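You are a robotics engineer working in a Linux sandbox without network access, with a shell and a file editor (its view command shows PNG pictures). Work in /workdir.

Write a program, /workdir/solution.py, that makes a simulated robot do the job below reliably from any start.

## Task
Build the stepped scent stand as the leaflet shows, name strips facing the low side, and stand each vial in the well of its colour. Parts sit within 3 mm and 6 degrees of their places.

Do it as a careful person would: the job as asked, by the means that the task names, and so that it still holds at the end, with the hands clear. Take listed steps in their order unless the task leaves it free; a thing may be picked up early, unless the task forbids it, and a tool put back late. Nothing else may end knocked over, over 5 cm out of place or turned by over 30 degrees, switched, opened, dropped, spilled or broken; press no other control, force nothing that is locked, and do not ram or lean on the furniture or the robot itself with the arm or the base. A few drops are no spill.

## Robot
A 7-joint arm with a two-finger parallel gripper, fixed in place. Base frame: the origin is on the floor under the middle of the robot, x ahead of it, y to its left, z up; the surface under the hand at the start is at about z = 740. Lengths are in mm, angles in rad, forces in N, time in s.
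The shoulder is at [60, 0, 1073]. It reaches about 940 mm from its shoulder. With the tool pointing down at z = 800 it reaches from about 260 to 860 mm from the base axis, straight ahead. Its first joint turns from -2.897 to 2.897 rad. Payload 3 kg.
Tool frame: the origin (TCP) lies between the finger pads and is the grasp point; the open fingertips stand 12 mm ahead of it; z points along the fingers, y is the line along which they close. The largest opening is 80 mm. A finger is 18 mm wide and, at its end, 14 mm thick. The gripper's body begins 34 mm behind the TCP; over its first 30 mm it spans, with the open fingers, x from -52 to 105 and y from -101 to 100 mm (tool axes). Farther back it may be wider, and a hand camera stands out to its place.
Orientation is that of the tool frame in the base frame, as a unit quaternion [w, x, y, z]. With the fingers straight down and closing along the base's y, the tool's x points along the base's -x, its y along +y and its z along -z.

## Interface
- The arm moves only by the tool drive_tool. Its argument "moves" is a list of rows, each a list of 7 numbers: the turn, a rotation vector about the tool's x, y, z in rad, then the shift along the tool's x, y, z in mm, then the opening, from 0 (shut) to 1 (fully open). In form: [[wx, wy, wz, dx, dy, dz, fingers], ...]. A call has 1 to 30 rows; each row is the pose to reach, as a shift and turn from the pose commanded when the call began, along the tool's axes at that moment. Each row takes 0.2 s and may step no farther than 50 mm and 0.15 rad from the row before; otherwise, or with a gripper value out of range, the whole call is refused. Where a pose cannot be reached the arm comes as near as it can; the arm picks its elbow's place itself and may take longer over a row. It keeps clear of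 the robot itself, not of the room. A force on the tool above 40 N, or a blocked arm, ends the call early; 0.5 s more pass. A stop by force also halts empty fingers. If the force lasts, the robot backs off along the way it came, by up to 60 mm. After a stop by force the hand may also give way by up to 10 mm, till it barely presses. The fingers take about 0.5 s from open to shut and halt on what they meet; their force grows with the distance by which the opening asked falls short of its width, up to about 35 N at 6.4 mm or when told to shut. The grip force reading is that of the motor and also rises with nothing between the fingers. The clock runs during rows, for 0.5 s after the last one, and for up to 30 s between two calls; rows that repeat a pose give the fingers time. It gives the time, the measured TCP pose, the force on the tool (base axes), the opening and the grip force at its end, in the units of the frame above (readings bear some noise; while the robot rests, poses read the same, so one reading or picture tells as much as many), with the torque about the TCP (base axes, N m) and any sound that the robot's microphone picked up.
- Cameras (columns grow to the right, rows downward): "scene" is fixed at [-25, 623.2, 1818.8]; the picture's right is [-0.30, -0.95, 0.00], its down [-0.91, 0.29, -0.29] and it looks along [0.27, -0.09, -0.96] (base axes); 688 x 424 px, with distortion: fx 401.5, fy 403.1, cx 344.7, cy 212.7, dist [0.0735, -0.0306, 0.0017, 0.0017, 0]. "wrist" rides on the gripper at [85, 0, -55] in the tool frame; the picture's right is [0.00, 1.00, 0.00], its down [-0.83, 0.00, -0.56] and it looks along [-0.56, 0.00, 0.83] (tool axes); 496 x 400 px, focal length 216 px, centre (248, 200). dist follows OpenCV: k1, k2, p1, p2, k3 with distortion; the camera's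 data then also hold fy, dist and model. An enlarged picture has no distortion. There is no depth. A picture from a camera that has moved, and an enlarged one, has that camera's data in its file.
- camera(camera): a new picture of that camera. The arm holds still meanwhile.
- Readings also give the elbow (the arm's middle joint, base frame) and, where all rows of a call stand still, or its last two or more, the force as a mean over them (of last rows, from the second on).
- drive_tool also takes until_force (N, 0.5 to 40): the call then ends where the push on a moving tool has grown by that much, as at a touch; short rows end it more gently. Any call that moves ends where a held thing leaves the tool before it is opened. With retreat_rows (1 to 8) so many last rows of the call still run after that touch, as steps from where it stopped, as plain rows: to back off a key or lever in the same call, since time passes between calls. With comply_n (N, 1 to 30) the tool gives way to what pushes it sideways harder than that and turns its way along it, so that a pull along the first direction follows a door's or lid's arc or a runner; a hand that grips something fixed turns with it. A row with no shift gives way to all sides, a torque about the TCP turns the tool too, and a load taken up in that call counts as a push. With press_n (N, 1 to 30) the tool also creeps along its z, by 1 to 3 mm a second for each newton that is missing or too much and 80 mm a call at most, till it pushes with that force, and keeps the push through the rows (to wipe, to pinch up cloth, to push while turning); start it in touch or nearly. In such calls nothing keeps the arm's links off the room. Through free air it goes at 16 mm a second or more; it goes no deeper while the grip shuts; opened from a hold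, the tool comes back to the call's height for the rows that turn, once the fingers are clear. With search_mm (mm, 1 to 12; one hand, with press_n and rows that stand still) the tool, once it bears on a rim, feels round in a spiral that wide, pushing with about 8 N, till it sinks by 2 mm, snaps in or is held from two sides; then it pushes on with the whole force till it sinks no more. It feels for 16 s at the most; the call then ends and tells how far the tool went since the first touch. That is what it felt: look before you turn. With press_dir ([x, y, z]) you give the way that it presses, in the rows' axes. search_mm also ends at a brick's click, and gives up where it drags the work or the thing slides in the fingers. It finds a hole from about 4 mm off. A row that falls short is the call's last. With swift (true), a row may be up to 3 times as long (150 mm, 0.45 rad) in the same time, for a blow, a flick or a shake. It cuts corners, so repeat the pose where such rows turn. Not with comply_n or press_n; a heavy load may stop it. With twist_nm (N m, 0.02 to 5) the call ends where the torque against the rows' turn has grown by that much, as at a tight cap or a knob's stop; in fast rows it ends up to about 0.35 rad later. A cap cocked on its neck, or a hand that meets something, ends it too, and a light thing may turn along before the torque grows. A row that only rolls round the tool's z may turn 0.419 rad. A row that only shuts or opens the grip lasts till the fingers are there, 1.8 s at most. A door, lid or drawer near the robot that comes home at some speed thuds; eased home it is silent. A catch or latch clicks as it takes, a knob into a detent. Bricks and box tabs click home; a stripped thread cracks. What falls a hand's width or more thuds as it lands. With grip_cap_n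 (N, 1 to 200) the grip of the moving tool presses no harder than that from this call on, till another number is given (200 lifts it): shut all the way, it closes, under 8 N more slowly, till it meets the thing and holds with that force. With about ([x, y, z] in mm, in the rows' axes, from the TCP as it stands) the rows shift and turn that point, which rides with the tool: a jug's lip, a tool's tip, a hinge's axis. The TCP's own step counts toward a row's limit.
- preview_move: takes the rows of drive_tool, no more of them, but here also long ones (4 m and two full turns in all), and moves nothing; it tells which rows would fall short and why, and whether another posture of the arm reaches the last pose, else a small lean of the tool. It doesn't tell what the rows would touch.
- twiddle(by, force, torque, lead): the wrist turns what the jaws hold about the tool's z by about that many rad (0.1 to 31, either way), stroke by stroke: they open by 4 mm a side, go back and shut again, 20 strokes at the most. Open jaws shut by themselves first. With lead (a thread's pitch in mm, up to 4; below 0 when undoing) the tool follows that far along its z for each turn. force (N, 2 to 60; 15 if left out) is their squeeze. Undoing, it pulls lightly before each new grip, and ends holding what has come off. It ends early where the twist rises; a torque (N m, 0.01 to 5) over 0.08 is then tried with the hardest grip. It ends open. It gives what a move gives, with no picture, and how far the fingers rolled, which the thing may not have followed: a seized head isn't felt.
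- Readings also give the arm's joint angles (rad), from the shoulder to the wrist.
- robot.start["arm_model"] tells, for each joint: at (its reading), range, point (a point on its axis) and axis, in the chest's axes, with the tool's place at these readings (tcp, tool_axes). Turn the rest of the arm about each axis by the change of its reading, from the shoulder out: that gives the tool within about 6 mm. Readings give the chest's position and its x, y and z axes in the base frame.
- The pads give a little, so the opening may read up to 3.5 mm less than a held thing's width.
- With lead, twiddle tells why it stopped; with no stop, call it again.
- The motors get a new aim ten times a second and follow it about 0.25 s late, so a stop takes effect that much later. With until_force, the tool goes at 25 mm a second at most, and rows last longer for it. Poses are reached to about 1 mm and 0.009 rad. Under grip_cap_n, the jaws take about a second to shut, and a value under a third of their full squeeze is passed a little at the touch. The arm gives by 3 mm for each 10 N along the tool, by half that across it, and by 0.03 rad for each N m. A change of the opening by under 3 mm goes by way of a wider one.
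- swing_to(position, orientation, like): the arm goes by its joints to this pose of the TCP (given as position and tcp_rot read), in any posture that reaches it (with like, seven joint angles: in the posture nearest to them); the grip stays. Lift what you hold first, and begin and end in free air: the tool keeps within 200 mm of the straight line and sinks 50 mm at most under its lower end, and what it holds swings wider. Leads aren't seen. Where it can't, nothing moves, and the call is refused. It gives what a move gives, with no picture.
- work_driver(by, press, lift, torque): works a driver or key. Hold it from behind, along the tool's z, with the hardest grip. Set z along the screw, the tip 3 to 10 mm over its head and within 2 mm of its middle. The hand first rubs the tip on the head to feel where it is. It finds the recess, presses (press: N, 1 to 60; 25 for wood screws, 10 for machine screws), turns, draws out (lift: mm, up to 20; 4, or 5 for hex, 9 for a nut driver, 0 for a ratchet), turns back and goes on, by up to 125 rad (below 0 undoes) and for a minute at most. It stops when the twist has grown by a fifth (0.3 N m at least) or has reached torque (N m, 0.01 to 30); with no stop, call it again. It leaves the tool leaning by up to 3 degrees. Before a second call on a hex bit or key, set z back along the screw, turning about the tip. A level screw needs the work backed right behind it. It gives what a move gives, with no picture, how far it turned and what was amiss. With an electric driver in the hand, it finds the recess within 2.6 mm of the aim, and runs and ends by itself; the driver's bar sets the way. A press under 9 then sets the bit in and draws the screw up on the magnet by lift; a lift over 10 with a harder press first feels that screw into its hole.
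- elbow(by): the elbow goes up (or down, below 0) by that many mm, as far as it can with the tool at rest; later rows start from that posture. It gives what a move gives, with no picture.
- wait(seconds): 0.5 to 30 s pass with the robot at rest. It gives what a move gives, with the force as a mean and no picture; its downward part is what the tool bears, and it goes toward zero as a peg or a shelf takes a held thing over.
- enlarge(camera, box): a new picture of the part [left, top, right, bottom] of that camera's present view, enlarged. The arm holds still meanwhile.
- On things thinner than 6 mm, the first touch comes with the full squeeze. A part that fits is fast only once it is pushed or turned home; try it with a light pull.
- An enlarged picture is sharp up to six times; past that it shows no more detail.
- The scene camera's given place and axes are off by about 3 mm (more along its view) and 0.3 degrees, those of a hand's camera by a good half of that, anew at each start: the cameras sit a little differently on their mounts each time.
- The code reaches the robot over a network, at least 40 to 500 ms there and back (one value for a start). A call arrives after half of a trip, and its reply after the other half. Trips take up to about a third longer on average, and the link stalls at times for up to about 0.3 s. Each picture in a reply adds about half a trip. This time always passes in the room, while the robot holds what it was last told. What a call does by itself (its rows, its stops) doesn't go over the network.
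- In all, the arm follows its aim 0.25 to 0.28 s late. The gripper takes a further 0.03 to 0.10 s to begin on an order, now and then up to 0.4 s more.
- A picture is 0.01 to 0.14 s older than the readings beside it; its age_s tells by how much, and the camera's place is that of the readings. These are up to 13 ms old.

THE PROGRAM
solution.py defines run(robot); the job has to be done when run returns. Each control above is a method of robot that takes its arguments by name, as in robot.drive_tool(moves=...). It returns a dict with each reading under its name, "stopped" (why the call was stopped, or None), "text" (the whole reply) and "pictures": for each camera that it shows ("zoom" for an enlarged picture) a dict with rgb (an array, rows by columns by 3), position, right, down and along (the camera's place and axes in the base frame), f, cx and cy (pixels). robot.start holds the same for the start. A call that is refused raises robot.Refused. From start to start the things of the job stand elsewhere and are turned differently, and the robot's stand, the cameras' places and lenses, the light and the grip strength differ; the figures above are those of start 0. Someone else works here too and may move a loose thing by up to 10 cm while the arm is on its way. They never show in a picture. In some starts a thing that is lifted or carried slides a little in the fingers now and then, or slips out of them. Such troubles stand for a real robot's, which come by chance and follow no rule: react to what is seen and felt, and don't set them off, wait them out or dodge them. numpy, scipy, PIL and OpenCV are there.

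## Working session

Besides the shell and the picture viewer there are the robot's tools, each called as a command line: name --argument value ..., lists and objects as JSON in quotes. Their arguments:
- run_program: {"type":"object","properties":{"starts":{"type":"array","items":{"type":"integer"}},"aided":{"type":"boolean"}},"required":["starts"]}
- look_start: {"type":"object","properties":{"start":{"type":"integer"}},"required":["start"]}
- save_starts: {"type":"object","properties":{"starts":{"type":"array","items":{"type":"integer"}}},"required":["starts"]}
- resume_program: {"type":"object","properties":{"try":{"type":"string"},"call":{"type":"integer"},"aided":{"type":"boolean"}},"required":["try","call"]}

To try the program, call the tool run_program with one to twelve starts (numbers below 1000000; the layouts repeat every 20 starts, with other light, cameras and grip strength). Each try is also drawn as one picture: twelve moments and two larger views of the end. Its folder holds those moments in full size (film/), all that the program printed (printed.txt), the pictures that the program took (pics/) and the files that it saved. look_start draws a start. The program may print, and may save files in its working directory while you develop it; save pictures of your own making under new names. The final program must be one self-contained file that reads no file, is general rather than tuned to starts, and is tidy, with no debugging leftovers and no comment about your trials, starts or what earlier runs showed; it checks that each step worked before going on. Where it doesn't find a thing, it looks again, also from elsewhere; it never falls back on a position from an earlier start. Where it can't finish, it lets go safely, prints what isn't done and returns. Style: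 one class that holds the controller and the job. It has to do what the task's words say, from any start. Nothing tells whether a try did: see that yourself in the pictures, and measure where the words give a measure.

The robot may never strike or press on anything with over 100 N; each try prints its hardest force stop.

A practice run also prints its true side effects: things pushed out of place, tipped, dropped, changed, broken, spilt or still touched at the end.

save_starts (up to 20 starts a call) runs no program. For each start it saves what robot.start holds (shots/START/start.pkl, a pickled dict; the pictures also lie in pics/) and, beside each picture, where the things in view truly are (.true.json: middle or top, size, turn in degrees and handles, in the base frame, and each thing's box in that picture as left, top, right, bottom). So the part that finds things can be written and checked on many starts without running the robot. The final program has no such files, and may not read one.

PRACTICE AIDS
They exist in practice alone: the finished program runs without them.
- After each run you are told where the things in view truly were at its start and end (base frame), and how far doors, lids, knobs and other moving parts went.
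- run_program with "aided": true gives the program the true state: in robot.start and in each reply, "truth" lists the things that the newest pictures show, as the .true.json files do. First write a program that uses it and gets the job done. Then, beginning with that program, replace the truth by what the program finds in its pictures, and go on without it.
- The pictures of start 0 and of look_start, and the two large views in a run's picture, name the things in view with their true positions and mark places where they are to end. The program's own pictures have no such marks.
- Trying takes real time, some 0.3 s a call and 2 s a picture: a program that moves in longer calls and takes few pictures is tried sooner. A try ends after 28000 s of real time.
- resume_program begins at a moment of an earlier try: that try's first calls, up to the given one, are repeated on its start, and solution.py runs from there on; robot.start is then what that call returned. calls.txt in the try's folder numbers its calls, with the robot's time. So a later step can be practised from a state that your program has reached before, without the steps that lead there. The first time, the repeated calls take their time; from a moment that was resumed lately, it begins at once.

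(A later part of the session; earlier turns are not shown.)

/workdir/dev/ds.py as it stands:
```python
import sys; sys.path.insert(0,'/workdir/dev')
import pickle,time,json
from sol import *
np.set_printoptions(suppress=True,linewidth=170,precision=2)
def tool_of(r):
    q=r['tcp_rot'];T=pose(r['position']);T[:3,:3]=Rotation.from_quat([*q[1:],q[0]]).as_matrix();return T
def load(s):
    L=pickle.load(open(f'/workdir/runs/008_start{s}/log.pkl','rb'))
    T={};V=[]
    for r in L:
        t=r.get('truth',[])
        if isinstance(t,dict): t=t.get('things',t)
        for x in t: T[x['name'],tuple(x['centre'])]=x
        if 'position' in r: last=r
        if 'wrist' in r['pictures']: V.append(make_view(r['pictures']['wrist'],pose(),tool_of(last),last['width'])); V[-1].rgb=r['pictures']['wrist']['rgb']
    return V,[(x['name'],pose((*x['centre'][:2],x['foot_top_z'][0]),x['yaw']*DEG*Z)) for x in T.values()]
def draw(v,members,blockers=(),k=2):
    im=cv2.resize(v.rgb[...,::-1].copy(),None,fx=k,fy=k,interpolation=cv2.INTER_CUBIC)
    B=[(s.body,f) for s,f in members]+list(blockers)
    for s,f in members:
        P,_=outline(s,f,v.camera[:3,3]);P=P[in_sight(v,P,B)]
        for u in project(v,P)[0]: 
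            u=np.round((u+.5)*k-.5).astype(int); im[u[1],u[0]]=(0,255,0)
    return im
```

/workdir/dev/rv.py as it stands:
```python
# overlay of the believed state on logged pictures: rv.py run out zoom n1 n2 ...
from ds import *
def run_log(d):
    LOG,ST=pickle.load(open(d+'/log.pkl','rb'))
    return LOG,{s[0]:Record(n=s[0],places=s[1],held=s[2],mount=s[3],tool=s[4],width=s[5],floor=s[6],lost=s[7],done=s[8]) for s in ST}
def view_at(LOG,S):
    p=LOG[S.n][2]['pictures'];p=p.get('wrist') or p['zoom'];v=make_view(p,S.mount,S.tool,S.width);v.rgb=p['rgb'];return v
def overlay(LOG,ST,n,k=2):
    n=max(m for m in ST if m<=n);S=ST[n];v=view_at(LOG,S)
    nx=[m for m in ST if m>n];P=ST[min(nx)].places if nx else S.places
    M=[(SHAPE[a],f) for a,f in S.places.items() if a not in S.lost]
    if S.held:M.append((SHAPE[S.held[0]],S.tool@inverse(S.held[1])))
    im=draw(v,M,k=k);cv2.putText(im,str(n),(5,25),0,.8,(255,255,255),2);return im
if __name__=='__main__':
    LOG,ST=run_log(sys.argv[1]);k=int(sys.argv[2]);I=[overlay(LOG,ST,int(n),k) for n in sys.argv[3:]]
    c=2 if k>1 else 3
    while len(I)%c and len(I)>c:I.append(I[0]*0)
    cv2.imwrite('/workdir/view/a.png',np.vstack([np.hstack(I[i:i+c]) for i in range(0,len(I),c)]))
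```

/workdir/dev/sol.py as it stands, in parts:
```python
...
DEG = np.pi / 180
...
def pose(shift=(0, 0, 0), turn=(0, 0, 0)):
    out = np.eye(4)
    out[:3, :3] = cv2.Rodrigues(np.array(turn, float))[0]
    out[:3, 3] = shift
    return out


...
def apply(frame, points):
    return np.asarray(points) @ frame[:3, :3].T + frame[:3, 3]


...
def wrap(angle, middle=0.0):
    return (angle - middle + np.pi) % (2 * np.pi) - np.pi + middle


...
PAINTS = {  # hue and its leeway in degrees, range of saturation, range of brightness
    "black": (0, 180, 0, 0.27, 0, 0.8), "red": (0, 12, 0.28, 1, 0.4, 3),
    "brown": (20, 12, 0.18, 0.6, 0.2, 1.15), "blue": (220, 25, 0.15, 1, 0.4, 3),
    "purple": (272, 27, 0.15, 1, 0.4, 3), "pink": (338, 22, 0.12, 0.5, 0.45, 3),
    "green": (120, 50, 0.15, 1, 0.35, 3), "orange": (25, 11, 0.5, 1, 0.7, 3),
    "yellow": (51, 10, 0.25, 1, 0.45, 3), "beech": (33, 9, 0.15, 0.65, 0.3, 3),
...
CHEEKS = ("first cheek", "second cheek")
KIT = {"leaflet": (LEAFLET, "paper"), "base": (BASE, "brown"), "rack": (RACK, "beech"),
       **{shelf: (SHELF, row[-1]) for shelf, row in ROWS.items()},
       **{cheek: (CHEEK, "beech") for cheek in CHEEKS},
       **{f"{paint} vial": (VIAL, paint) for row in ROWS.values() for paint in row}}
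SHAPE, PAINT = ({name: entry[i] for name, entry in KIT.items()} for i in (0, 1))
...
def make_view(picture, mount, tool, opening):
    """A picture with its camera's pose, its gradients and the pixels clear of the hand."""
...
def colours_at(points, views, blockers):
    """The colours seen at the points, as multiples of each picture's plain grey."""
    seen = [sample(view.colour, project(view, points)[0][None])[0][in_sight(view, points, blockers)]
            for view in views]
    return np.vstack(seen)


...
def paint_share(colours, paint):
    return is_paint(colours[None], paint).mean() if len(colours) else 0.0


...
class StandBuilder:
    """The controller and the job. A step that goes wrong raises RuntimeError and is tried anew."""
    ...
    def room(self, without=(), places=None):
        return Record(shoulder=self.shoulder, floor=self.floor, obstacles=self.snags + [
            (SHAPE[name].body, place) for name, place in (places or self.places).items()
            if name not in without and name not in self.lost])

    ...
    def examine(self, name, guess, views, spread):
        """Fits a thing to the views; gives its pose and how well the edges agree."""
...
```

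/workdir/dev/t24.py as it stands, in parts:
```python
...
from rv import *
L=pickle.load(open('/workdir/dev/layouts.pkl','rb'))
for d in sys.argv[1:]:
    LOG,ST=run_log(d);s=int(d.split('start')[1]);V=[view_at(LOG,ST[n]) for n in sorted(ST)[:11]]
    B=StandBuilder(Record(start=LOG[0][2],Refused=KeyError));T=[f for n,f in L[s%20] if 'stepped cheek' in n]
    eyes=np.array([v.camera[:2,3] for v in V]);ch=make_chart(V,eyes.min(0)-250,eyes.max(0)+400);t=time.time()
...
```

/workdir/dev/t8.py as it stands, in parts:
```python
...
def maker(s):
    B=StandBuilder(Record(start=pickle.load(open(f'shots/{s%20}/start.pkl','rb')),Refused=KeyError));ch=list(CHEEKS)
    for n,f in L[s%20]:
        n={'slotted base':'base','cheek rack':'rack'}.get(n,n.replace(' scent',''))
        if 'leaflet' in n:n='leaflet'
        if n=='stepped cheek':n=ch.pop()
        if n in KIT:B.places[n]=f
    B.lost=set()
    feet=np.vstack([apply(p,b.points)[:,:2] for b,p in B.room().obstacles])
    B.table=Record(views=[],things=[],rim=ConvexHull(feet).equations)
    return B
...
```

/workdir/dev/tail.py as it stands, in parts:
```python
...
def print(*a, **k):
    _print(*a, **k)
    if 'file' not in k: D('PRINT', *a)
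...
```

save_starts --starts '[1040,1041,1042,1043,1044,1045,1046,1047,1048,1049,1050,1051,1052,1053,1054,1055,1056,1057,1058,1059]'

```text
shots/1040: start.pkl, pics/000_scene.true.json, pics/000_wrist.true.json
shots/1041: start.pkl, pics/000_scene.true.json, pics/000_wrist.true.json
shots/1042: start.pkl, pics/000_scene.true.json, pics/000_wrist.true.json
shots/1043: start.pkl, pics/000_scene.true.json, pics/000_wrist.true.json
shots/1044: start.pkl, pics/000_scene.true.json, pics/000_wrist.true.json
shots/1045: start.pkl, pics/000_scene.true.json, pics/000_wrist.true.json
shots/1046: start.pkl, pics/000_scene.true.json, pics/000_wrist.true.json
shots/1047: start.pkl, pics/000_scene.true.json, pics/000_wrist.true.json
shots/1048: start.pkl, pics/000_scene.true.json, pics/000_wrist.true.json
shots/1049: start.pkl, pics/000_scene.true.json, pics/000_wrist.true.json
shots/1050: start.pkl, pics/000_scene.true.json, pics/000_wrist.true.json
shots/1051: start.pkl, pics/000_scene.true.json, pics/000_wrist.true.json
shots/1052: start.pkl, pics/000_scene.true.json, pics/000_wrist.true.json
shots/1053: start.pkl, pics/000_scene.true.json, pics/000_wrist.true.json
shots/1054: start.pkl, pics/000_scene.true.json, pics/000_wrist.true.json
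shots/1055: start.pkl, pics/000_scene.true.json, pics/000_wrist.true.json
shots/1056: start.pkl, pics/000_scene.true.json, pics/000_wrist.true.json
shots/1057: start.pkl, pics/000_scene.true.json, pics/000_wrist.true.json
shots/1058: start.pkl, pics/000_scene.true.json, pics/000_wrist.true.json
shots/1059: start.pkl, pics/000_scene.true.json, pics/000_wrist.true.json
```

save_starts --starts '[1060,1061,1062,1063,1064,1065,1066,1067,1068,1069,1070,1071,1072,1073,1074,1075,1076,1077,1078,1079]'

```text
shots/1060: start.pkl, pics/000_scene.true.json, pics/000_wrist.true.json
shots/1061: start.pkl, pics/000_scene.true.json, pics/000_wrist.true.json
shots/1062: start.pkl, pics/000_scene.true.json, pics/000_wrist.true.json
shots/1063: start.pkl, pics/000_scene.true.json, pics/000_wrist.true.json
shots/1064: start.pkl, pics/000_scene.true.json, pics/000_wrist.true.json
shots/1065: start.pkl, pics/000_scene.true.json, pics/000_wrist.true.json
shots/1066: start.pkl, pics/000_scene.true.json, pics/000_wrist.true.json
shots/1067: start.pkl, pics/000_scene.true.json, pics/000_wrist.true.json
shots/1068: start.pkl, pics/000_scene.true.json, pics/000_wrist.true.json
shots/1069: start.pkl, pics/000_scene.true.json, pics/000_wrist.true.json
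shots/1070: start.pkl, pics/000_scene.true.json, pics/000_wrist.true.json
shots/1071: start.pkl, pics/000_scene.true.json, pics/000_wrist.true.json
shots/1072: start.pkl, pics/000_scene.true.json, pics/000_wrist.true.json
shots/1073: start.pkl, pics/000_scene.true.json, pics/000_wrist.true.json
shots/1074: start.pkl, pics/000_scene.true.json, pics/000_wrist.true.json
shots/1075: start.pkl, pics/000_scene.true.json, pics/000_wrist.true.json
shots/1076: start.pkl, pics/000_scene.true.json, pics/000_wrist.true.json
shots/1077: start.pkl, pics/000_scene.true.json, pics/000_wrist.true.json
shots/1078: start.pkl, pics/000_scene.true.json, pics/000_wrist.true.json
shots/1079: start.pkl, pics/000_scene.true.json, pics/000_wrist.true.json
```

save_starts --starts '[1080,1081,1082,1083,1084,1085,1086,1087,1088,1089,1090,1091,1092,1093,1094,1095,1096,1097,1098,1099]'

```text
shots/1080: start.pkl, pics/000_scene.true.json, pics/000_wrist.true.json
shots/1081: start.pkl, pics/000_scene.true.json, pics/000_wrist.true.json
shots/1082: start.pkl, pics/000_scene.true.json, pics/000_wrist.true.json
shots/1083: start.pkl, pics/000_scene.true.json, pics/000_wrist.true.json
shots/1084: start.pkl, pics/000_scene.true.json, pics/000_wrist.true.json
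shots/1085: start.pkl, pics/000_scene.true.json, pics/000_wrist.true.json
shots/1086: start.pkl, pics/000_scene.true.json, pics/000_wrist.true.json
shots/1087: start.pkl, pics/000_scene.true.json, pics/000_wrist.true.json
shots/1088: start.pkl, pics/000_scene.true.json, pics/000_wrist.true.json
shots/1089: start.pkl, pics/000_scene.true.json, pics/000_wrist.true.json
shots/1090: start.pkl, pics/000_scene.true.json, pics/000_wrist.true.json
shots/1091: start.pkl, pics/000_scene.true.json, pics/000_wrist.true.json
shots/1092: start.pkl, pics/000_scene.true.json, pics/000_wrist.true.json
shots/1093: start.pkl, pics/000_scene.true.json, pics/000_wrist.true.json
shots/1094: start.pkl, pics/000_scene.true.json, pics/000_wrist.true.json
shots/1095: start.pkl, pics/000_scene.true.json, pics/000_wrist.true.json
shots/1096: start.pkl, pics/000_scene.true.json, pics/000_wrist.true.json
shots/1097: start.pkl, pics/000_scene.true.json, pics/000_wrist.true.json
shots/1098: start.pkl, pics/000_scene.true.json, pics/000_wrist.true.json
shots/1099: start.pkl, pics/000_scene.true.json, pics/000_wrist.true.json
```

save_starts --starts '[1100,1101,1102,1103,1104,1105,1106,1107,1108,1109,1110,1111,1112,1113,1114,1115,1116,1117,1118,1119]'

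```text
shots/1100: start.pkl, pics/000_scene.true.json, pics/000_wrist.true.json
shots/1101: start.pkl, pics/000_scene.true.json, pics/000_wrist.true.json
shots/1102: start.pkl, pics/000_scene.true.json, pics/000_wrist.true.json
shots/1103: start.pkl, pics/000_scene.true.json, pics/000_wrist.true.json
shots/1104: start.pkl, pics/000_scene.true.json, pics/000_wrist.true.json
shots/1105: start.pkl, pics/000_scene.true.json, pics/000_wrist.true.json
shots/1106: start.pkl, pics/000_scene.true.json, pics/000_wrist.true.json
shots/1107: start.pkl, pics/000_scene.true.json, pics/000_wrist.true.json
shots/1108: start.pkl, pics/000_scene.true.json, pics/000_wrist.true.json
shots/1109: start.pkl, pics/000_scene.true.json, pics/000_wrist.true.json
shots/1110: start.pkl, pics/000_scene.true.json, pics/000_wrist.true.json
shots/1111: start.pkl, pics/000_scene.true.json, pics/000_wrist.true.json
shots/1112: start.pkl, pics/000_scene.true.json, pics/000_wrist.true.json
shots/1113: start.pkl, pics/000_scene.true.json, pics/000_wrist.true.json
shots/1114: start.pkl, pics/000_scene.true.json, pics/000_wrist.true.json
shots/1115: start.pkl, pics/000_scene.true.json, pics/000_wrist.true.json
shots/1116: start.pkl, pics/000_scene.true.json, pics/000_wrist.true.json
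shots/1117: start.pkl, pics/000_scene.true.json, pics/000_wrist.true.json
shots/1118: start.pkl, pics/000_scene.true.json, pics/000_wrist.true.json
shots/1119: start.pkl, pics/000_scene.true.json, pics/000_wrist.true.json
```

save_starts --starts '[1120,1121,1122,1123,1124,1125,1126,1127,1128,1129,1130,1131,1132,1133,1134,1135,1136,1137,1138,1139]'

```text
shots/1120: start.pkl, pics/000_scene.true.json, pics/000_wrist.true.json
shots/1121: start.pkl, pics/000_scene.true.json, pics/000_wrist.true.json
shots/1122: start.pkl, pics/000_scene.true.json, pics/000_wrist.true.json
shots/1123: start.pkl, pics/000_scene.true.json, pics/000_wrist.true.json
shots/1124: start.pkl, pics/000_scene.true.json, pics/000_wrist.true.json
shots/1125: start.pkl, pics/000_scene.true.json, pics/000_wrist.true.json
shots/1126: start.pkl, pics/000_scene.true.json, pics/000_wrist.true.json
shots/1127: start.pkl, pics/000_scene.true.json, pics/000_wrist.true.json
shots/1128: start.pkl, pics/000_scene.true.json, pics/000_wrist.true.json
shots/1129: start.pkl, pics/000_scene.true.json, pics/000_wrist.true.json
shots/1130: start.pkl, pics/000_scene.true.json, pics/000_wrist.true.json
shots/1131: start.pkl, pics/000_scene.true.json, pics/000_wrist.true.json
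shots/1132: start.pkl, pics/000_scene.true.json, pics/000_wrist.true.json
shots/1133: start.pkl, pics/000_scene.true.json, pics/000_wrist.true.json
shots/1134: start.pkl, pics/000_scene.true.json, pics/000_wrist.true.json
shots/1135: start.pkl, pics/000_scene.true.json, pics/000_wrist.true.json
shots/1136: start.pkl, pics/000_scene.true.json, pics/000_wrist.true.json
shots/1137: start.pkl, pics/000_scene.true.json, pics/000_wrist.true.json
shots/1138: start.pkl, pics/000_scene.true.json, pics/000_wrist.true.json
shots/1139: start.pkl, pics/000_scene.true.json, pics/000_wrist.true.json
```

save_starts --starts '[1140,1141,1142,1143,1144,1145,1146,1147,1148,1149,1150,1151,1152,1153,1154,1155,1156,1157,1158,1159]'

```text
shots/1140: start.pkl, pics/000_scene.true.json, pics/000_wrist.true.json
shots/1141: start.pkl, pics/000_scene.true.json, pics/000_wrist.true.json
shots/1142: start.pkl, pics/000_scene.true.json, pics/000_wrist.true.json
shots/1143: start.pkl, pics/000_scene.true.json, pics/000_wrist.true.json
shots/1144: start.pkl, pics/000_scene.true.json, pics/000_wrist.true.json
shots/1145: start.pkl, pics/000_scene.true.json, pics/000_wrist.true.json
shots/1146: start.pkl, pics/000_scene.true.json, pics/000_wrist.true.json
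shots/1147: start.pkl, pics/000_scene.true.json, pics/000_wrist.true.json
shots/1148: start.pkl, pics/000_scene.true.json, pics/000_wrist.true.json
shots/1149: start.pkl, pics/000_scene.true.json, pics/000_wrist.true.json
shots/1150: start.pkl, pics/000_scene.true.json, pics/000_wrist.true.json
shots/1151: start.pkl, pics/000_scene.true.json, pics/000_wrist.true.json
shots/1152: start.pkl, pics/000_scene.true.json, pics/000_wrist.true.json
shots/1153: start.pkl, pics/000_scene.true.json, pics/000_wrist.true.json
shots/1154: start.pkl, pics/000_scene.true.json, pics/000_wrist.true.json
shots/1155: start.pkl, pics/000_scene.true.json, pics/000_wrist.true.json
shots/1156: start.pkl, pics/000_scene.true.json, pics/000_wrist.true.json
shots/1157: start.pkl, pics/000_scene.true.json, pics/000_wrist.true.json
shots/1158: start.pkl, pics/000_scene.true.json, pics/000_wrist.true.json
shots/1159: start.pkl, pics/000_scene.true.json, pics/000_wrist.true.json
```

```bash
cd /workdir; cat > dev/t25.py <<'E'
# collect skin colours from start pictures and logged surveys -> dev/col2.pkl: (start, kind, name, colours, grey)
from rv import *
import glob,os
L=pickle.load(open('dev/layouts.pkl','rb'));OUT=[];PIC={}
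def truth(s):
    P={};ch=list(CHEEKS)
    for n,f in L[s%20]:
        n={'slotted base':'base','cheek rack':'rack'}.get(n,n.replace(' scent',''))
        if 'leaflet' in n:n='leaflet'
        if n=='stepped cheek':n=ch.pop()
        if n in KIT:P[n]=f
    return P
def collect(s,kind,st,V):
    B=StandBuilder(Record(start=st,Refused=KeyError));B.places=truth(s);B.lost=set()
    g=np.median([cv2.GaussianBlur(np.float32(v.rgb),(0,0),.7)[100,100]/v.colour[100,100] for v in V],0)
    for n,p in B.places.items():
        f=B.examine(n,p,V,(4,4,0,0,0,.01))
        if f.score<.3 or f.amount<15:continue
        c=colours_at(apply(f.pose,SHAPE[n].skin),V,B.room([n]).obstacles+[(SHAPE[n].body,f.pose)])
        if len(c)>=8:OUT.append((s,kind,n,c,g,f.score))
if __name__=='__main__':
    for d in sorted(glob.glob('shots/*')):
        s=int(d[6:]);st=pickle.load(open(d+'/start.pkl','rb'));p=st['pictures']['wrist']
        v=make_view(p,pose(),tool_of(st),80);v.rgb=p['rgb'];collect(s,'start',st,[v])
    seen=set()
    for d in sorted(glob.glob('runs/01[5-9]_*')+glob.glob('runs/02*')):
        s=int(d.split('start')[1])
        if s in seen or not os.path.exists(d+'/log.pkl'):continue
        seen.add(s);LOG,ST=run_log(d);ns=sorted(ST)
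        for n in ns[:11]:ST[n].mount=ST[ns[-1]].mount
        collect(s,'survey',LOG[0][2],[view_at(LOG,ST[n]) for n in ns[:11]])
    pickle.dump(OUT,open('dev/col2.pkl','wb'))
E
cat > dev/t26.py <<'E'
from ds import *
O=pickle.load(open('dev/col2.pkl','rb'))
def hsv(c):return cv2.cvtColor(np.float32(np.median(c,0))[None,None],cv2.COLOR_RGB2HSV)[0,0]
for n in KIT:
    if n=='second cheek':continue
    E=[o for o in O if o[2]==n or n in CHEEKS and o[2] in CHEEKS];sh=np.array([paint_share(o[3],PAINT[n]) for o in E]);H=np.array([hsv(o[3]) for o in E]);H[:,0]=wrap(H[:,0]*DEG,PAINTS[PAINT[n]][0]*DEG)/DEG
    riv=[m for m in KIT if SHAPE[m] is SHAPE[n] and PAINT[m]!=PAINT[n]]
    conf=sum(any(paint_share(o[3],PAINT[m])>=s for m in riv) for o,s in zip(E,sh))
    print(n[:9],len(E),'h %.0f..%.0f s %.2f..%.2f v %.2f..%.2f'%tuple(np.c_[H.min(0),H.max(0)].ravel()),'low',(sh<.5).sum(),'conf',conf,*['%d:%.2f'%(E[i][0],sh[i]) for i in np.argsort(sh)[:3]])
E
OMP_NUM_THREADS=1 python3 dev/t25.py; python3 dev/t26.py
```

```text
leaflet 145 h -176..165 s 0.00..0.14 v 1.22..1.59 low 0 conf 0 138:0.71 45:0.85 84:0.90
base 231 h -5..28 s 0.09..0.53 v 0.66..1.80 low 22 conf 0 1:0.00 1009:0.00 1012:0.00
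rack 200 h 17..36 s 0.10..0.55 v 0.70..2.04 low 5 conf 0 1082:0.33 1102:0.38 32:0.38
base note 130 h 14..27 s 0.24..0.48 v 0.57..0.85 low 0 conf 0 15:0.59 1107:0.62 1058:0.63
heart not 113 h 307..354 s 0.08..0.28 v 0.65..1.45 low 1 conf 0 133:0.14 56:0.55 84:0.59
top note  172 h 42..67 s 0.31..0.52 v 0.83..2.07 low 5 conf 3 1051:0.00 1073:0.00 133:0.00
first che 418 h 5..44 s 0.04..0.56 v 0.76..2.40 low 3 conf 0 32:0.33 23:0.42 132:0.46
black via 195 h -157..102 s 0.01..0.21 v 0.30..1.41 low 16 conf 1 1041:0.27 1057:0.30 1032:0.32
red vial 206 h -33..14 s 0.09..0.68 v 0.75..2.16 low 20 conf 22 1137:0.33 1007:0.36 1124:0.36
brown via 196 h -101..32 s 0.04..0.52 v 0.54..1.57 low 54 conf 15 1:0.00 1041:0.00 1061:0.00
blue vial 206 h 200..237 s 0.21..0.61 v 0.78..1.93 low 0 conf 0 1114:0.64 1146:0.67 1112:0.90
purple vi 201 h 242..294 s 0.13..0.46 v 0.72..1.78 low 1 conf 1 1082:0.45 1149:0.50 39:0.50
pink vial 201 h 313..352 s 0.14..0.39 v 0.90..2.42 low 2 conf 1 1124:0.44 1084:0.45 1104:0.50
green via 201 h 113..174 s 0.13..0.48 v 0.64..1.83 low 1 conf 0 1078:0.45 1077:0.50 0:0.55
orange vi 191 h -3..36 s 0.10..0.73 v 0.87..2.45 low 53 conf 26 1027:0.15 28:0.18 1109:0.21
yellow vi 206 h 40..57 s 0.18..0.71 v 0.96..2.44 low 4 conf 0 1078:0.36 1107:0.45 28:0.45
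```

```bash
cd /workdir && ls && wc -l src/*.py && cat src/c_parts.py && cat dev/t25.py dev/t26.py
```

```text
dev
pics
runs
shots
solution.py
src
start0
view
  150 src/a_geometry.py
   94 src/b_arm.py
  180 src/c_parts.py
  391 src/d_vision.py
  141 src/e_plan.py
  808 src/f_job.py
 1764 total
# ---------------------------------------------------------------- the kit
# A shape has a body; edges and drums (radius, height) that show in a picture; a skin of
# points that bear its colour; and rests, the ways it can lie. A part that is handled also has
# grasps; twins, the turns that leave it as it is; and perches, the ways it can stand on end.

SLOT_X, SLOT_FLOOR = 92.0, 10.0
RACK_X, RACK_FLOOR = 32.0, 4.0
STEPS = ((-50.0, 26.0), (0.0, 60.0), (50.0, 94.0))  # middle and height, from the low side on
WELLS, WELL_DEPTH, RING_RADII = (52.0, 0.0, -52.0), 11.0, (18.3, 20.55)
ROWS = {"base note shelf": ("black", "red", "brown"),  # from the low step up, in WELLS' order
        "heart note shelf": ("blue", "purple", "pink"),
        "top note shelf": ("green", "orange", "yellow")}

PAINTS = {  # hue and its leeway in degrees, range of saturation, range of brightness
    "black": (0, 180, 0, 0.27, 0, 0.8), "red": (0, 12, 0.28, 1, 0.4, 3),
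    "brown": (20, 12, 0.18, 0.6, 0.2, 1.15), "blue": (220, 25, 0.15, 1, 0.4, 3),
    "purple": (272, 27, 0.15, 1, 0.4, 3), "pink": (338, 22, 0.12, 0.5, 0.45, 3),
    "green": (120, 50, 0.15, 1, 0.35, 3), "orange": (25, 11, 0.5, 1, 0.7, 3),
    "yellow": (51, 10, 0.25, 1, 0.45, 3), "beech": (33, 9, 0.15, 0.65, 0.3, 3),
    "paper": (0, 180, 0, 0.16, 0.95, 3), "table": (0, 180, 0, 0.14, 0.65, 1.4),
    "deep black": (0, 180, 0, 0.5, 0, 0.52)}


def grasps_at(point, closing, approach, width, leans, cost):
    """Grasps with the pads' middle at a point, leaning about the line along which they close."""
    grasps = []
    for side, lean in product((-1, 1), leans):
        square = pose(point)
        square[:3, :3] = np.c_[np.cross(side * closing, approach), side * closing, approach]
        grasps.append(Record(pose=square @ pose(turn=lean * DEG * Y) @ pose(-3 * Z), width=width,
                             cost=cost))
    return grasps


def side_grasps(point, closing, width, leans, cost):
    """Grasps for a part that has fallen over: from the point's side of x = 0, and mirrored."""
    return [grasp for side, lean in product((-1, 1), leans)
            for grasp in grasps_at(np.multiply(point, (side, 1, 1)), closing,
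                                   apply(pose(turn=side * lean * DEG * Y), -Z), width, [0], cost)]


def clear_of_hand(grasps, solid):
    """The grasps at which the hand's body clears the part; a narrow gap adds to the cost."""
    gaps = [gap(HAND, grasp.pose, solid, pose(), 8) for grasp in grasps]
    return [Record(pose=grasp.pose, width=grasp.width, cost=grasp.cost + (8 - space) / 2)
            for grasp, space in zip(grasps, gaps) if space >= 2]


def slotted_board(half_x, half_y, top, slot_x, floor):
    ys, zs = (-half_y, half_y), (0, top)
    return body(corners((-half_x, half_x), ys, (0, floor)),
                corners((5 - slot_x, slot_x - 5), ys, zs),
                *[corners((s * (slot_x + 5), s * half_x), ys, zs) for s in (-1, 1)],
                *[corners((-half_x, half_x), (s * 75.5, s * half_y), zs) for s in (-1, 1)],
                pitch=10)


def base_shape():
    edges = [rectangle(0, 114.7, 89.7, 21.55, trim=9, pitch=4)]
    edges += [rectangle(x, 5.8, 76.6, 22, pitch=6) for x in (-SLOT_X, SLOT_X)]
    return Record(body=slotted_board(115, 90, 22, SLOT_X, SLOT_FLOOR), edges=np.vstack(edges),
                  drums=[], skin=corners((-106, -70, -25, 25, 70, 106), (-80, -30, 30, 80), [22]),
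                  rests=[pose()])


def rack_shape():
    return Record(body=slotted_board(55, 85, 18, RACK_X, RACK_FLOOR),
                  edges=rectangle(0, 55, 85, 18, trim=6), drums=[],
                  skin=corners((-47, -12, 12, 47), (-78, -40, 0, 40, 78), [18]), rests=[pose()])


def cheek_shape():
    faces = (-4.5, 4.5)
    profile, lumps, skin, edges = [(75, 0), (-75, 0)], [], [], []
    for y, z in STEPS:
        profile += [(y - 25, z), (y - 9, z), (y - 9, z + 16), (y + 9, z + 16), (y + 9, z),
                    (y + 25, z)]
        lumps += [corners(faces, (y - 25, 75), (0, z)),
                  corners(faces, (y - 9, y + 9), (z - 2, z + 13))
                  + corners(faces, (y - 7, y + 7), [z + 16])]
        skin += [(0, y - 17, z), (0, y, z + 16), (0, y + 17, z)]
        skin += corners(faces, (y - 15, y + 15), (z - 6, z / 2 + 6))
    edges += [loop([(x, y, z) for y, z in profile], trim=3) for x in faces]
    crossings = [(75, 0), (-75, 0), (75, STEPS[2][1])]
    for y, z in STEPS:
        crossings += [(y - 25, z), (y - 7, z + 16), (y + 7, z + 16)]
    edges += [line((-4.5, y, z), (4.5, y, z), pitch=1.6) for y, z in crossings]
    grasps = [grasp for y, z, cost in ((36, 79, 0), (36, 84, 0.5), (50, 88, 1.5), (0, 62, 1),
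                                       (0, 52, 1), (-14, 50, 2), (-50, 34, 8))
              for grasp in grasps_at((0, y, z), X, -Z, 9, range(-50, 51, 10), cost)]
    for grasp in grasps:
        grasp.cost += 3 * (grasp.pose[1, 0] > 0)  # from there the camera does not see the steps
    grasps += grasps_at((0, 50, 87), Y, -Z, 50, range(-40, 41, 5), 6)
    grasps += grasps_at((0, 50, 105), Y, -Z, 18, range(-40, 41, 5), 12)
    grasps += side_grasps((8.5, 50, 86), Y, 50, (45, 50, 55, 60), 8)
    for y, z, closing, width in ((50, 86, Y, 50), (-21, 30, Z, 60), (-50, 21, Z, 42)):
        grasps += side_grasps((6.2, y, z), closing, width, (70, 90, 110), 8)
    for y, z, approach in ((-20, 9, Z), (20, 12, Z), (55, 12, Z), (63, 25, -Y), (63, 60, -Y)):
        grasps += grasps_at((0, y, z), X, approach, 9, range(-60, 61, 10), 8)
    solid = body(*lumps)
    return Record(body=solid, edges=np.vstack(edges), drums=[], skin=skin, twins=[pose()],
                  grasps=clear_of_hand(grasps, solid), perches=[pose(90 * Z, -100 * DEG * X)],
                  rests=[pose()] + [pose(4.5 * Z, s * 90 * DEG * Y) for s in (-1, 1)])


def shelf_shape():
    edges = [rectangle(0, 109.9, 21.9, z, trim=4, pitch=4) for z in (0.7, 15.6)]
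    edges += [rectangle(x, 5.1, 9.6, z) for x in (-SLOT_X, SLOT_X) for z in (0, 16)]
    edges += [line((x, y, 0), (x, y, 16)) for x in (-109.5, 109.5) for y in (-21.5, 21.5)]
    edges += [ring(radius, 16, x) for x in WELLS for radius in RING_RADII]
    skin = corners((-103, -80, -26, 26, 80, 103), (-16, 16), (0, 16))
    skin += corners(range(-90, 91, 30), [22], [8])
    grasps = [grasp for x in range(-100, 101, 10) for lean in range(-50, 51, 10)
              for grasp in grasps_at((x, 0, 12 + min(abs(lean) / 20, 1.5)), Y, -Z, 44, [lean],
                                     (x / 35) ** 2 + abs(x) / 40)]
    for x in (-60, 0, 60):  # for a shelf that lies on its face or side
        grasps += grasps_at((x, 0, 3), Y, Z, 44, range(-50, 51, 10), 5)
        for side in (-1, 1):
            grasps += grasps_at((x, 13 * side, 8), Z, -side * Y, 16, range(-50, 51, 10), 5)
    presses = [press for x, y in product((0, -35, 35), (-14, 14))
               for press in grasps_at((x, y, 29), X, -Z, 14, range(-40, 41, 5), abs(x) / 10)]
    solid = body(corners((-110, 110), (-22, 22), (0, 16)))
    return Record(body=solid, edges=np.vstack(edges), drums=[], skin=skin, twins=[pose()],
                  grasps=clear_of_hand(grasps, solid), presses=clear_of_hand(presses, solid),
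                  perches=[pose(110 * Z, s * 90 * DEG * Y) for s in (-1, 1)],
                  rests=[pose(), pose(16 * Z, np.pi * X)]
                  + [pose(22 * Z, s * 90 * DEG * X) for s in (-1, 1)])


def vial_shape():
    glass, cap = 11.3, 10.6
    solid = body(circle(glass, 0, sides=12) + circle(glass, 42, sides=12),
                 circle(cap, 41, sides=12) + circle(cap, 64, sides=12), pitch=8)
    edges = [ring(10, 64.35), ring(cap, 45.2), ring(glass, 38), ring(glass, 11.8)]
    drums = [(cap, z) for z in range(48, 63, 2)] + [(glass, z) for z in range(9, 38, 2)]
    skin = circle(5, 64, sides=8) + circle(cap, 51, sides=12) + circle(cap, 58, sides=12)
    grasps = [grasp for z, cost in ((54, 0), (58, 1.5)) for lean in range(-50, 51, 5)
              for grasp in grasps_at((0, 0, z), Y, -Z, 21, [lean], cost)[:1]]
    grasps += [Record(pose=grasp.pose @ pose(-4 * Z), width=21, cost=5)  # by the tips, for reach
               for grasp in grasps if grasp.cost == 0 and grasp.pose[2, 2] > -0.8]
    grasps += side_grasps((2, 0, 54), Y, 21, (45, 50, 55, 60, 75, 90, 105, 120), 2)[:16]
    return Record(body=solid, edges=np.vstack(edges), drums=drums, skin=skin,
                  twins=[pose(turn=spin * DEG * Z) for spin in range(0, 360, 15)],
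                  grasps=clear_of_hand(grasps, solid), perches=[],
                  rests=[pose(), pose(glass * Z, 90 * DEG * Y)])


def leaflet_shape():
    def printed(*spots):
        return [(x, up * np.sin(35 * DEG) - 96, up * np.cos(35 * DEG) + 8) for x, up in spots]
    sheet = printed((-210, 0), (210, 0), (210, 315), (-210, 315))
    plan = printed((58, 10.5), (145, 10.5), (145, 75), (58, 75))
    return Record(body=body(sheet + corners((-210, 210), (-96, 96), [0]), pitch=12),
                  edges=np.vstack([loop(sheet, pitch=12), loop(plan, trim=4)]), drums=[],
                  skin=printed(*product((-190, -165, -30, 30, 175), (20, 45, 70))), rests=[pose()])


BASE, RACK, CHEEK = base_shape(), rack_shape(), cheek_shape()
SHELF, VIAL, LEAFLET = shelf_shape(), vial_shape(), leaflet_shape()
WELL_RING = Record(body=body(corners((-22, 22), (-22, 22), (0, WELL_DEPTH))), drums=[],
                   edges=np.vstack([ring(radius, WELL_DEPTH) for radius in RING_RADII]))
CHEEKS = ("first cheek", "second cheek")
KIT = {"leaflet": (LEAFLET, "paper"), "base": (BASE, "brown"), "rack": (RACK, "beech"),
       **{shelf: (SHELF, row[-1]) for shelf, row in ROWS.items()},
       **{cheek: (CHEEK, "beech") for cheek in CHEEKS},
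       **{f"{paint} vial": (VIAL, paint) for row in ROWS.values() for paint in row}}
SHAPE, PAINT = ({name: entry[i] for name, entry in KIT.items()} for i in (0, 1))


def seating(cheeks, slots):
    """What carries each part and where it sits on that, in the leaflet's order."""
    seats = {cheek: ("base", pose((x, 0, SLOT_FLOOR))) for cheek, x in zip(cheeks, slots)}
    for shelf, (y, z) in zip(ROWS, STEPS):
        seats[shelf] = "base", pose((0, y, SLOT_FLOOR + z))
    for shelf in reversed(ROWS):
        for paint, x in zip(ROWS[shelf], WELLS):
            seats[f"{paint} vial"] = shelf, pose((x, 0, 16 - WELL_DEPTH))
    return seats


# collect skin colours from start pictures and logged surveys -> dev/col2.pkl: (start, kind, name, colours, grey)
from rv import *
import glob,os
L=pickle.load(open('dev/layouts.pkl','rb'));OUT=[];PIC={}
def truth(s):
    P={};ch=list(CHEEKS)
    for n,f in L[s%20]:
        n={'slotted base':'base','cheek rack':'rack'}.get(n,n.replace(' scent',''))
        if 'leaflet' in n:n='leaflet'
        if n=='stepped cheek':n=ch.pop()
        if n in KIT:P[n]=f
    return P
def collect(s,kind,st,V):
    B=StandBuilder(Record(start=st,Refused=KeyError));B.places=truth(s);B.lost=set()
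    g=np.median([cv2.GaussianBlur(np.float32(v.rgb),(0,0),.7)[100,100]/v.colour[100,100] for v in V],0)
    for n,p in B.places.items():
        f=B.examine(n,p,V,(4,4,0,0,0,.01))
        if f.score<.3 or f.amount<15:continue
        c=colours_at(apply(f.pose,SHAPE[n].skin),V,B.room([n]).obstacles+[(SHAPE[n].body,f.pose)])
        if len(c)>=8:OUT.append((s,kind,n,c,g,f.score))
if __name__=='__main__':
    for d in sorted(glob.glob('shots/*')):
        s=int(d[6:]);st=pickle.load(open(d+'/start.pkl','rb'));p=st['pictures']['wrist']
        v=make_view(p,pose(),tool_of(st),80);v.rgb=p['rgb'];collect(s,'start',st,[v])
    seen=set()
    for d in sorted(glob.glob('runs/01[5-9]_*')+glob.glob('runs/02*')):
        s=int(d.split('start')[1])
        if s in seen or not os.path.exists(d+'/log.pkl'):continue
        seen.add(s);LOG,ST=run_log(d);ns=sorted(ST)
        for n in ns[:11]:ST[n].mount=ST[ns[-1]].mount
        collect(s,'survey',LOG[0][2],[view_at(LOG,ST[n]) for n in ns[:11]])
    pickle.dump(OUT,open('dev/col2.pkl','wb'))
from ds import *
O=pickle.load(open('dev/col2.pkl','rb'))
def hsv(c):return cv2.cvtColor(np.float32(np.median(c,0))[None,None],cv2.COLOR_RGB2HSV)[0,0]
for n in KIT:
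    if n=='second cheek':continue
    E=[o for o in O if o[2]==n or n in CHEEKS and o[2] in CHEEKS];sh=np.array([paint_share(o[3],PAINT[n]) for o in E]);H=np.array([hsv(o[3]) for o in E]);H[:,0]=wrap(H[:,0]*DEG,PAINTS[PAINT[n]][0]*DEG)/DEG
    riv=[m for m in KIT if SHAPE[m] is SHAPE[n] and PAINT[m]!=PAINT[n]]
    conf=sum(any(paint_share(o[3],PAINT[m])>=s for m in riv) for o,s in zip(E,sh))
    print(n[:9],len(E),'h %.0f..%.0f s %.2f..%.2f v %.2f..%.2f'%tuple(np.c_[H.min(0),H.max(0)].ravel()),'low',(sh<.5).sum(),'conf',conf,*['%d:%.2f'%(E[i][0],sh[i]) for i in np.argsort(sh)[:3]])
```

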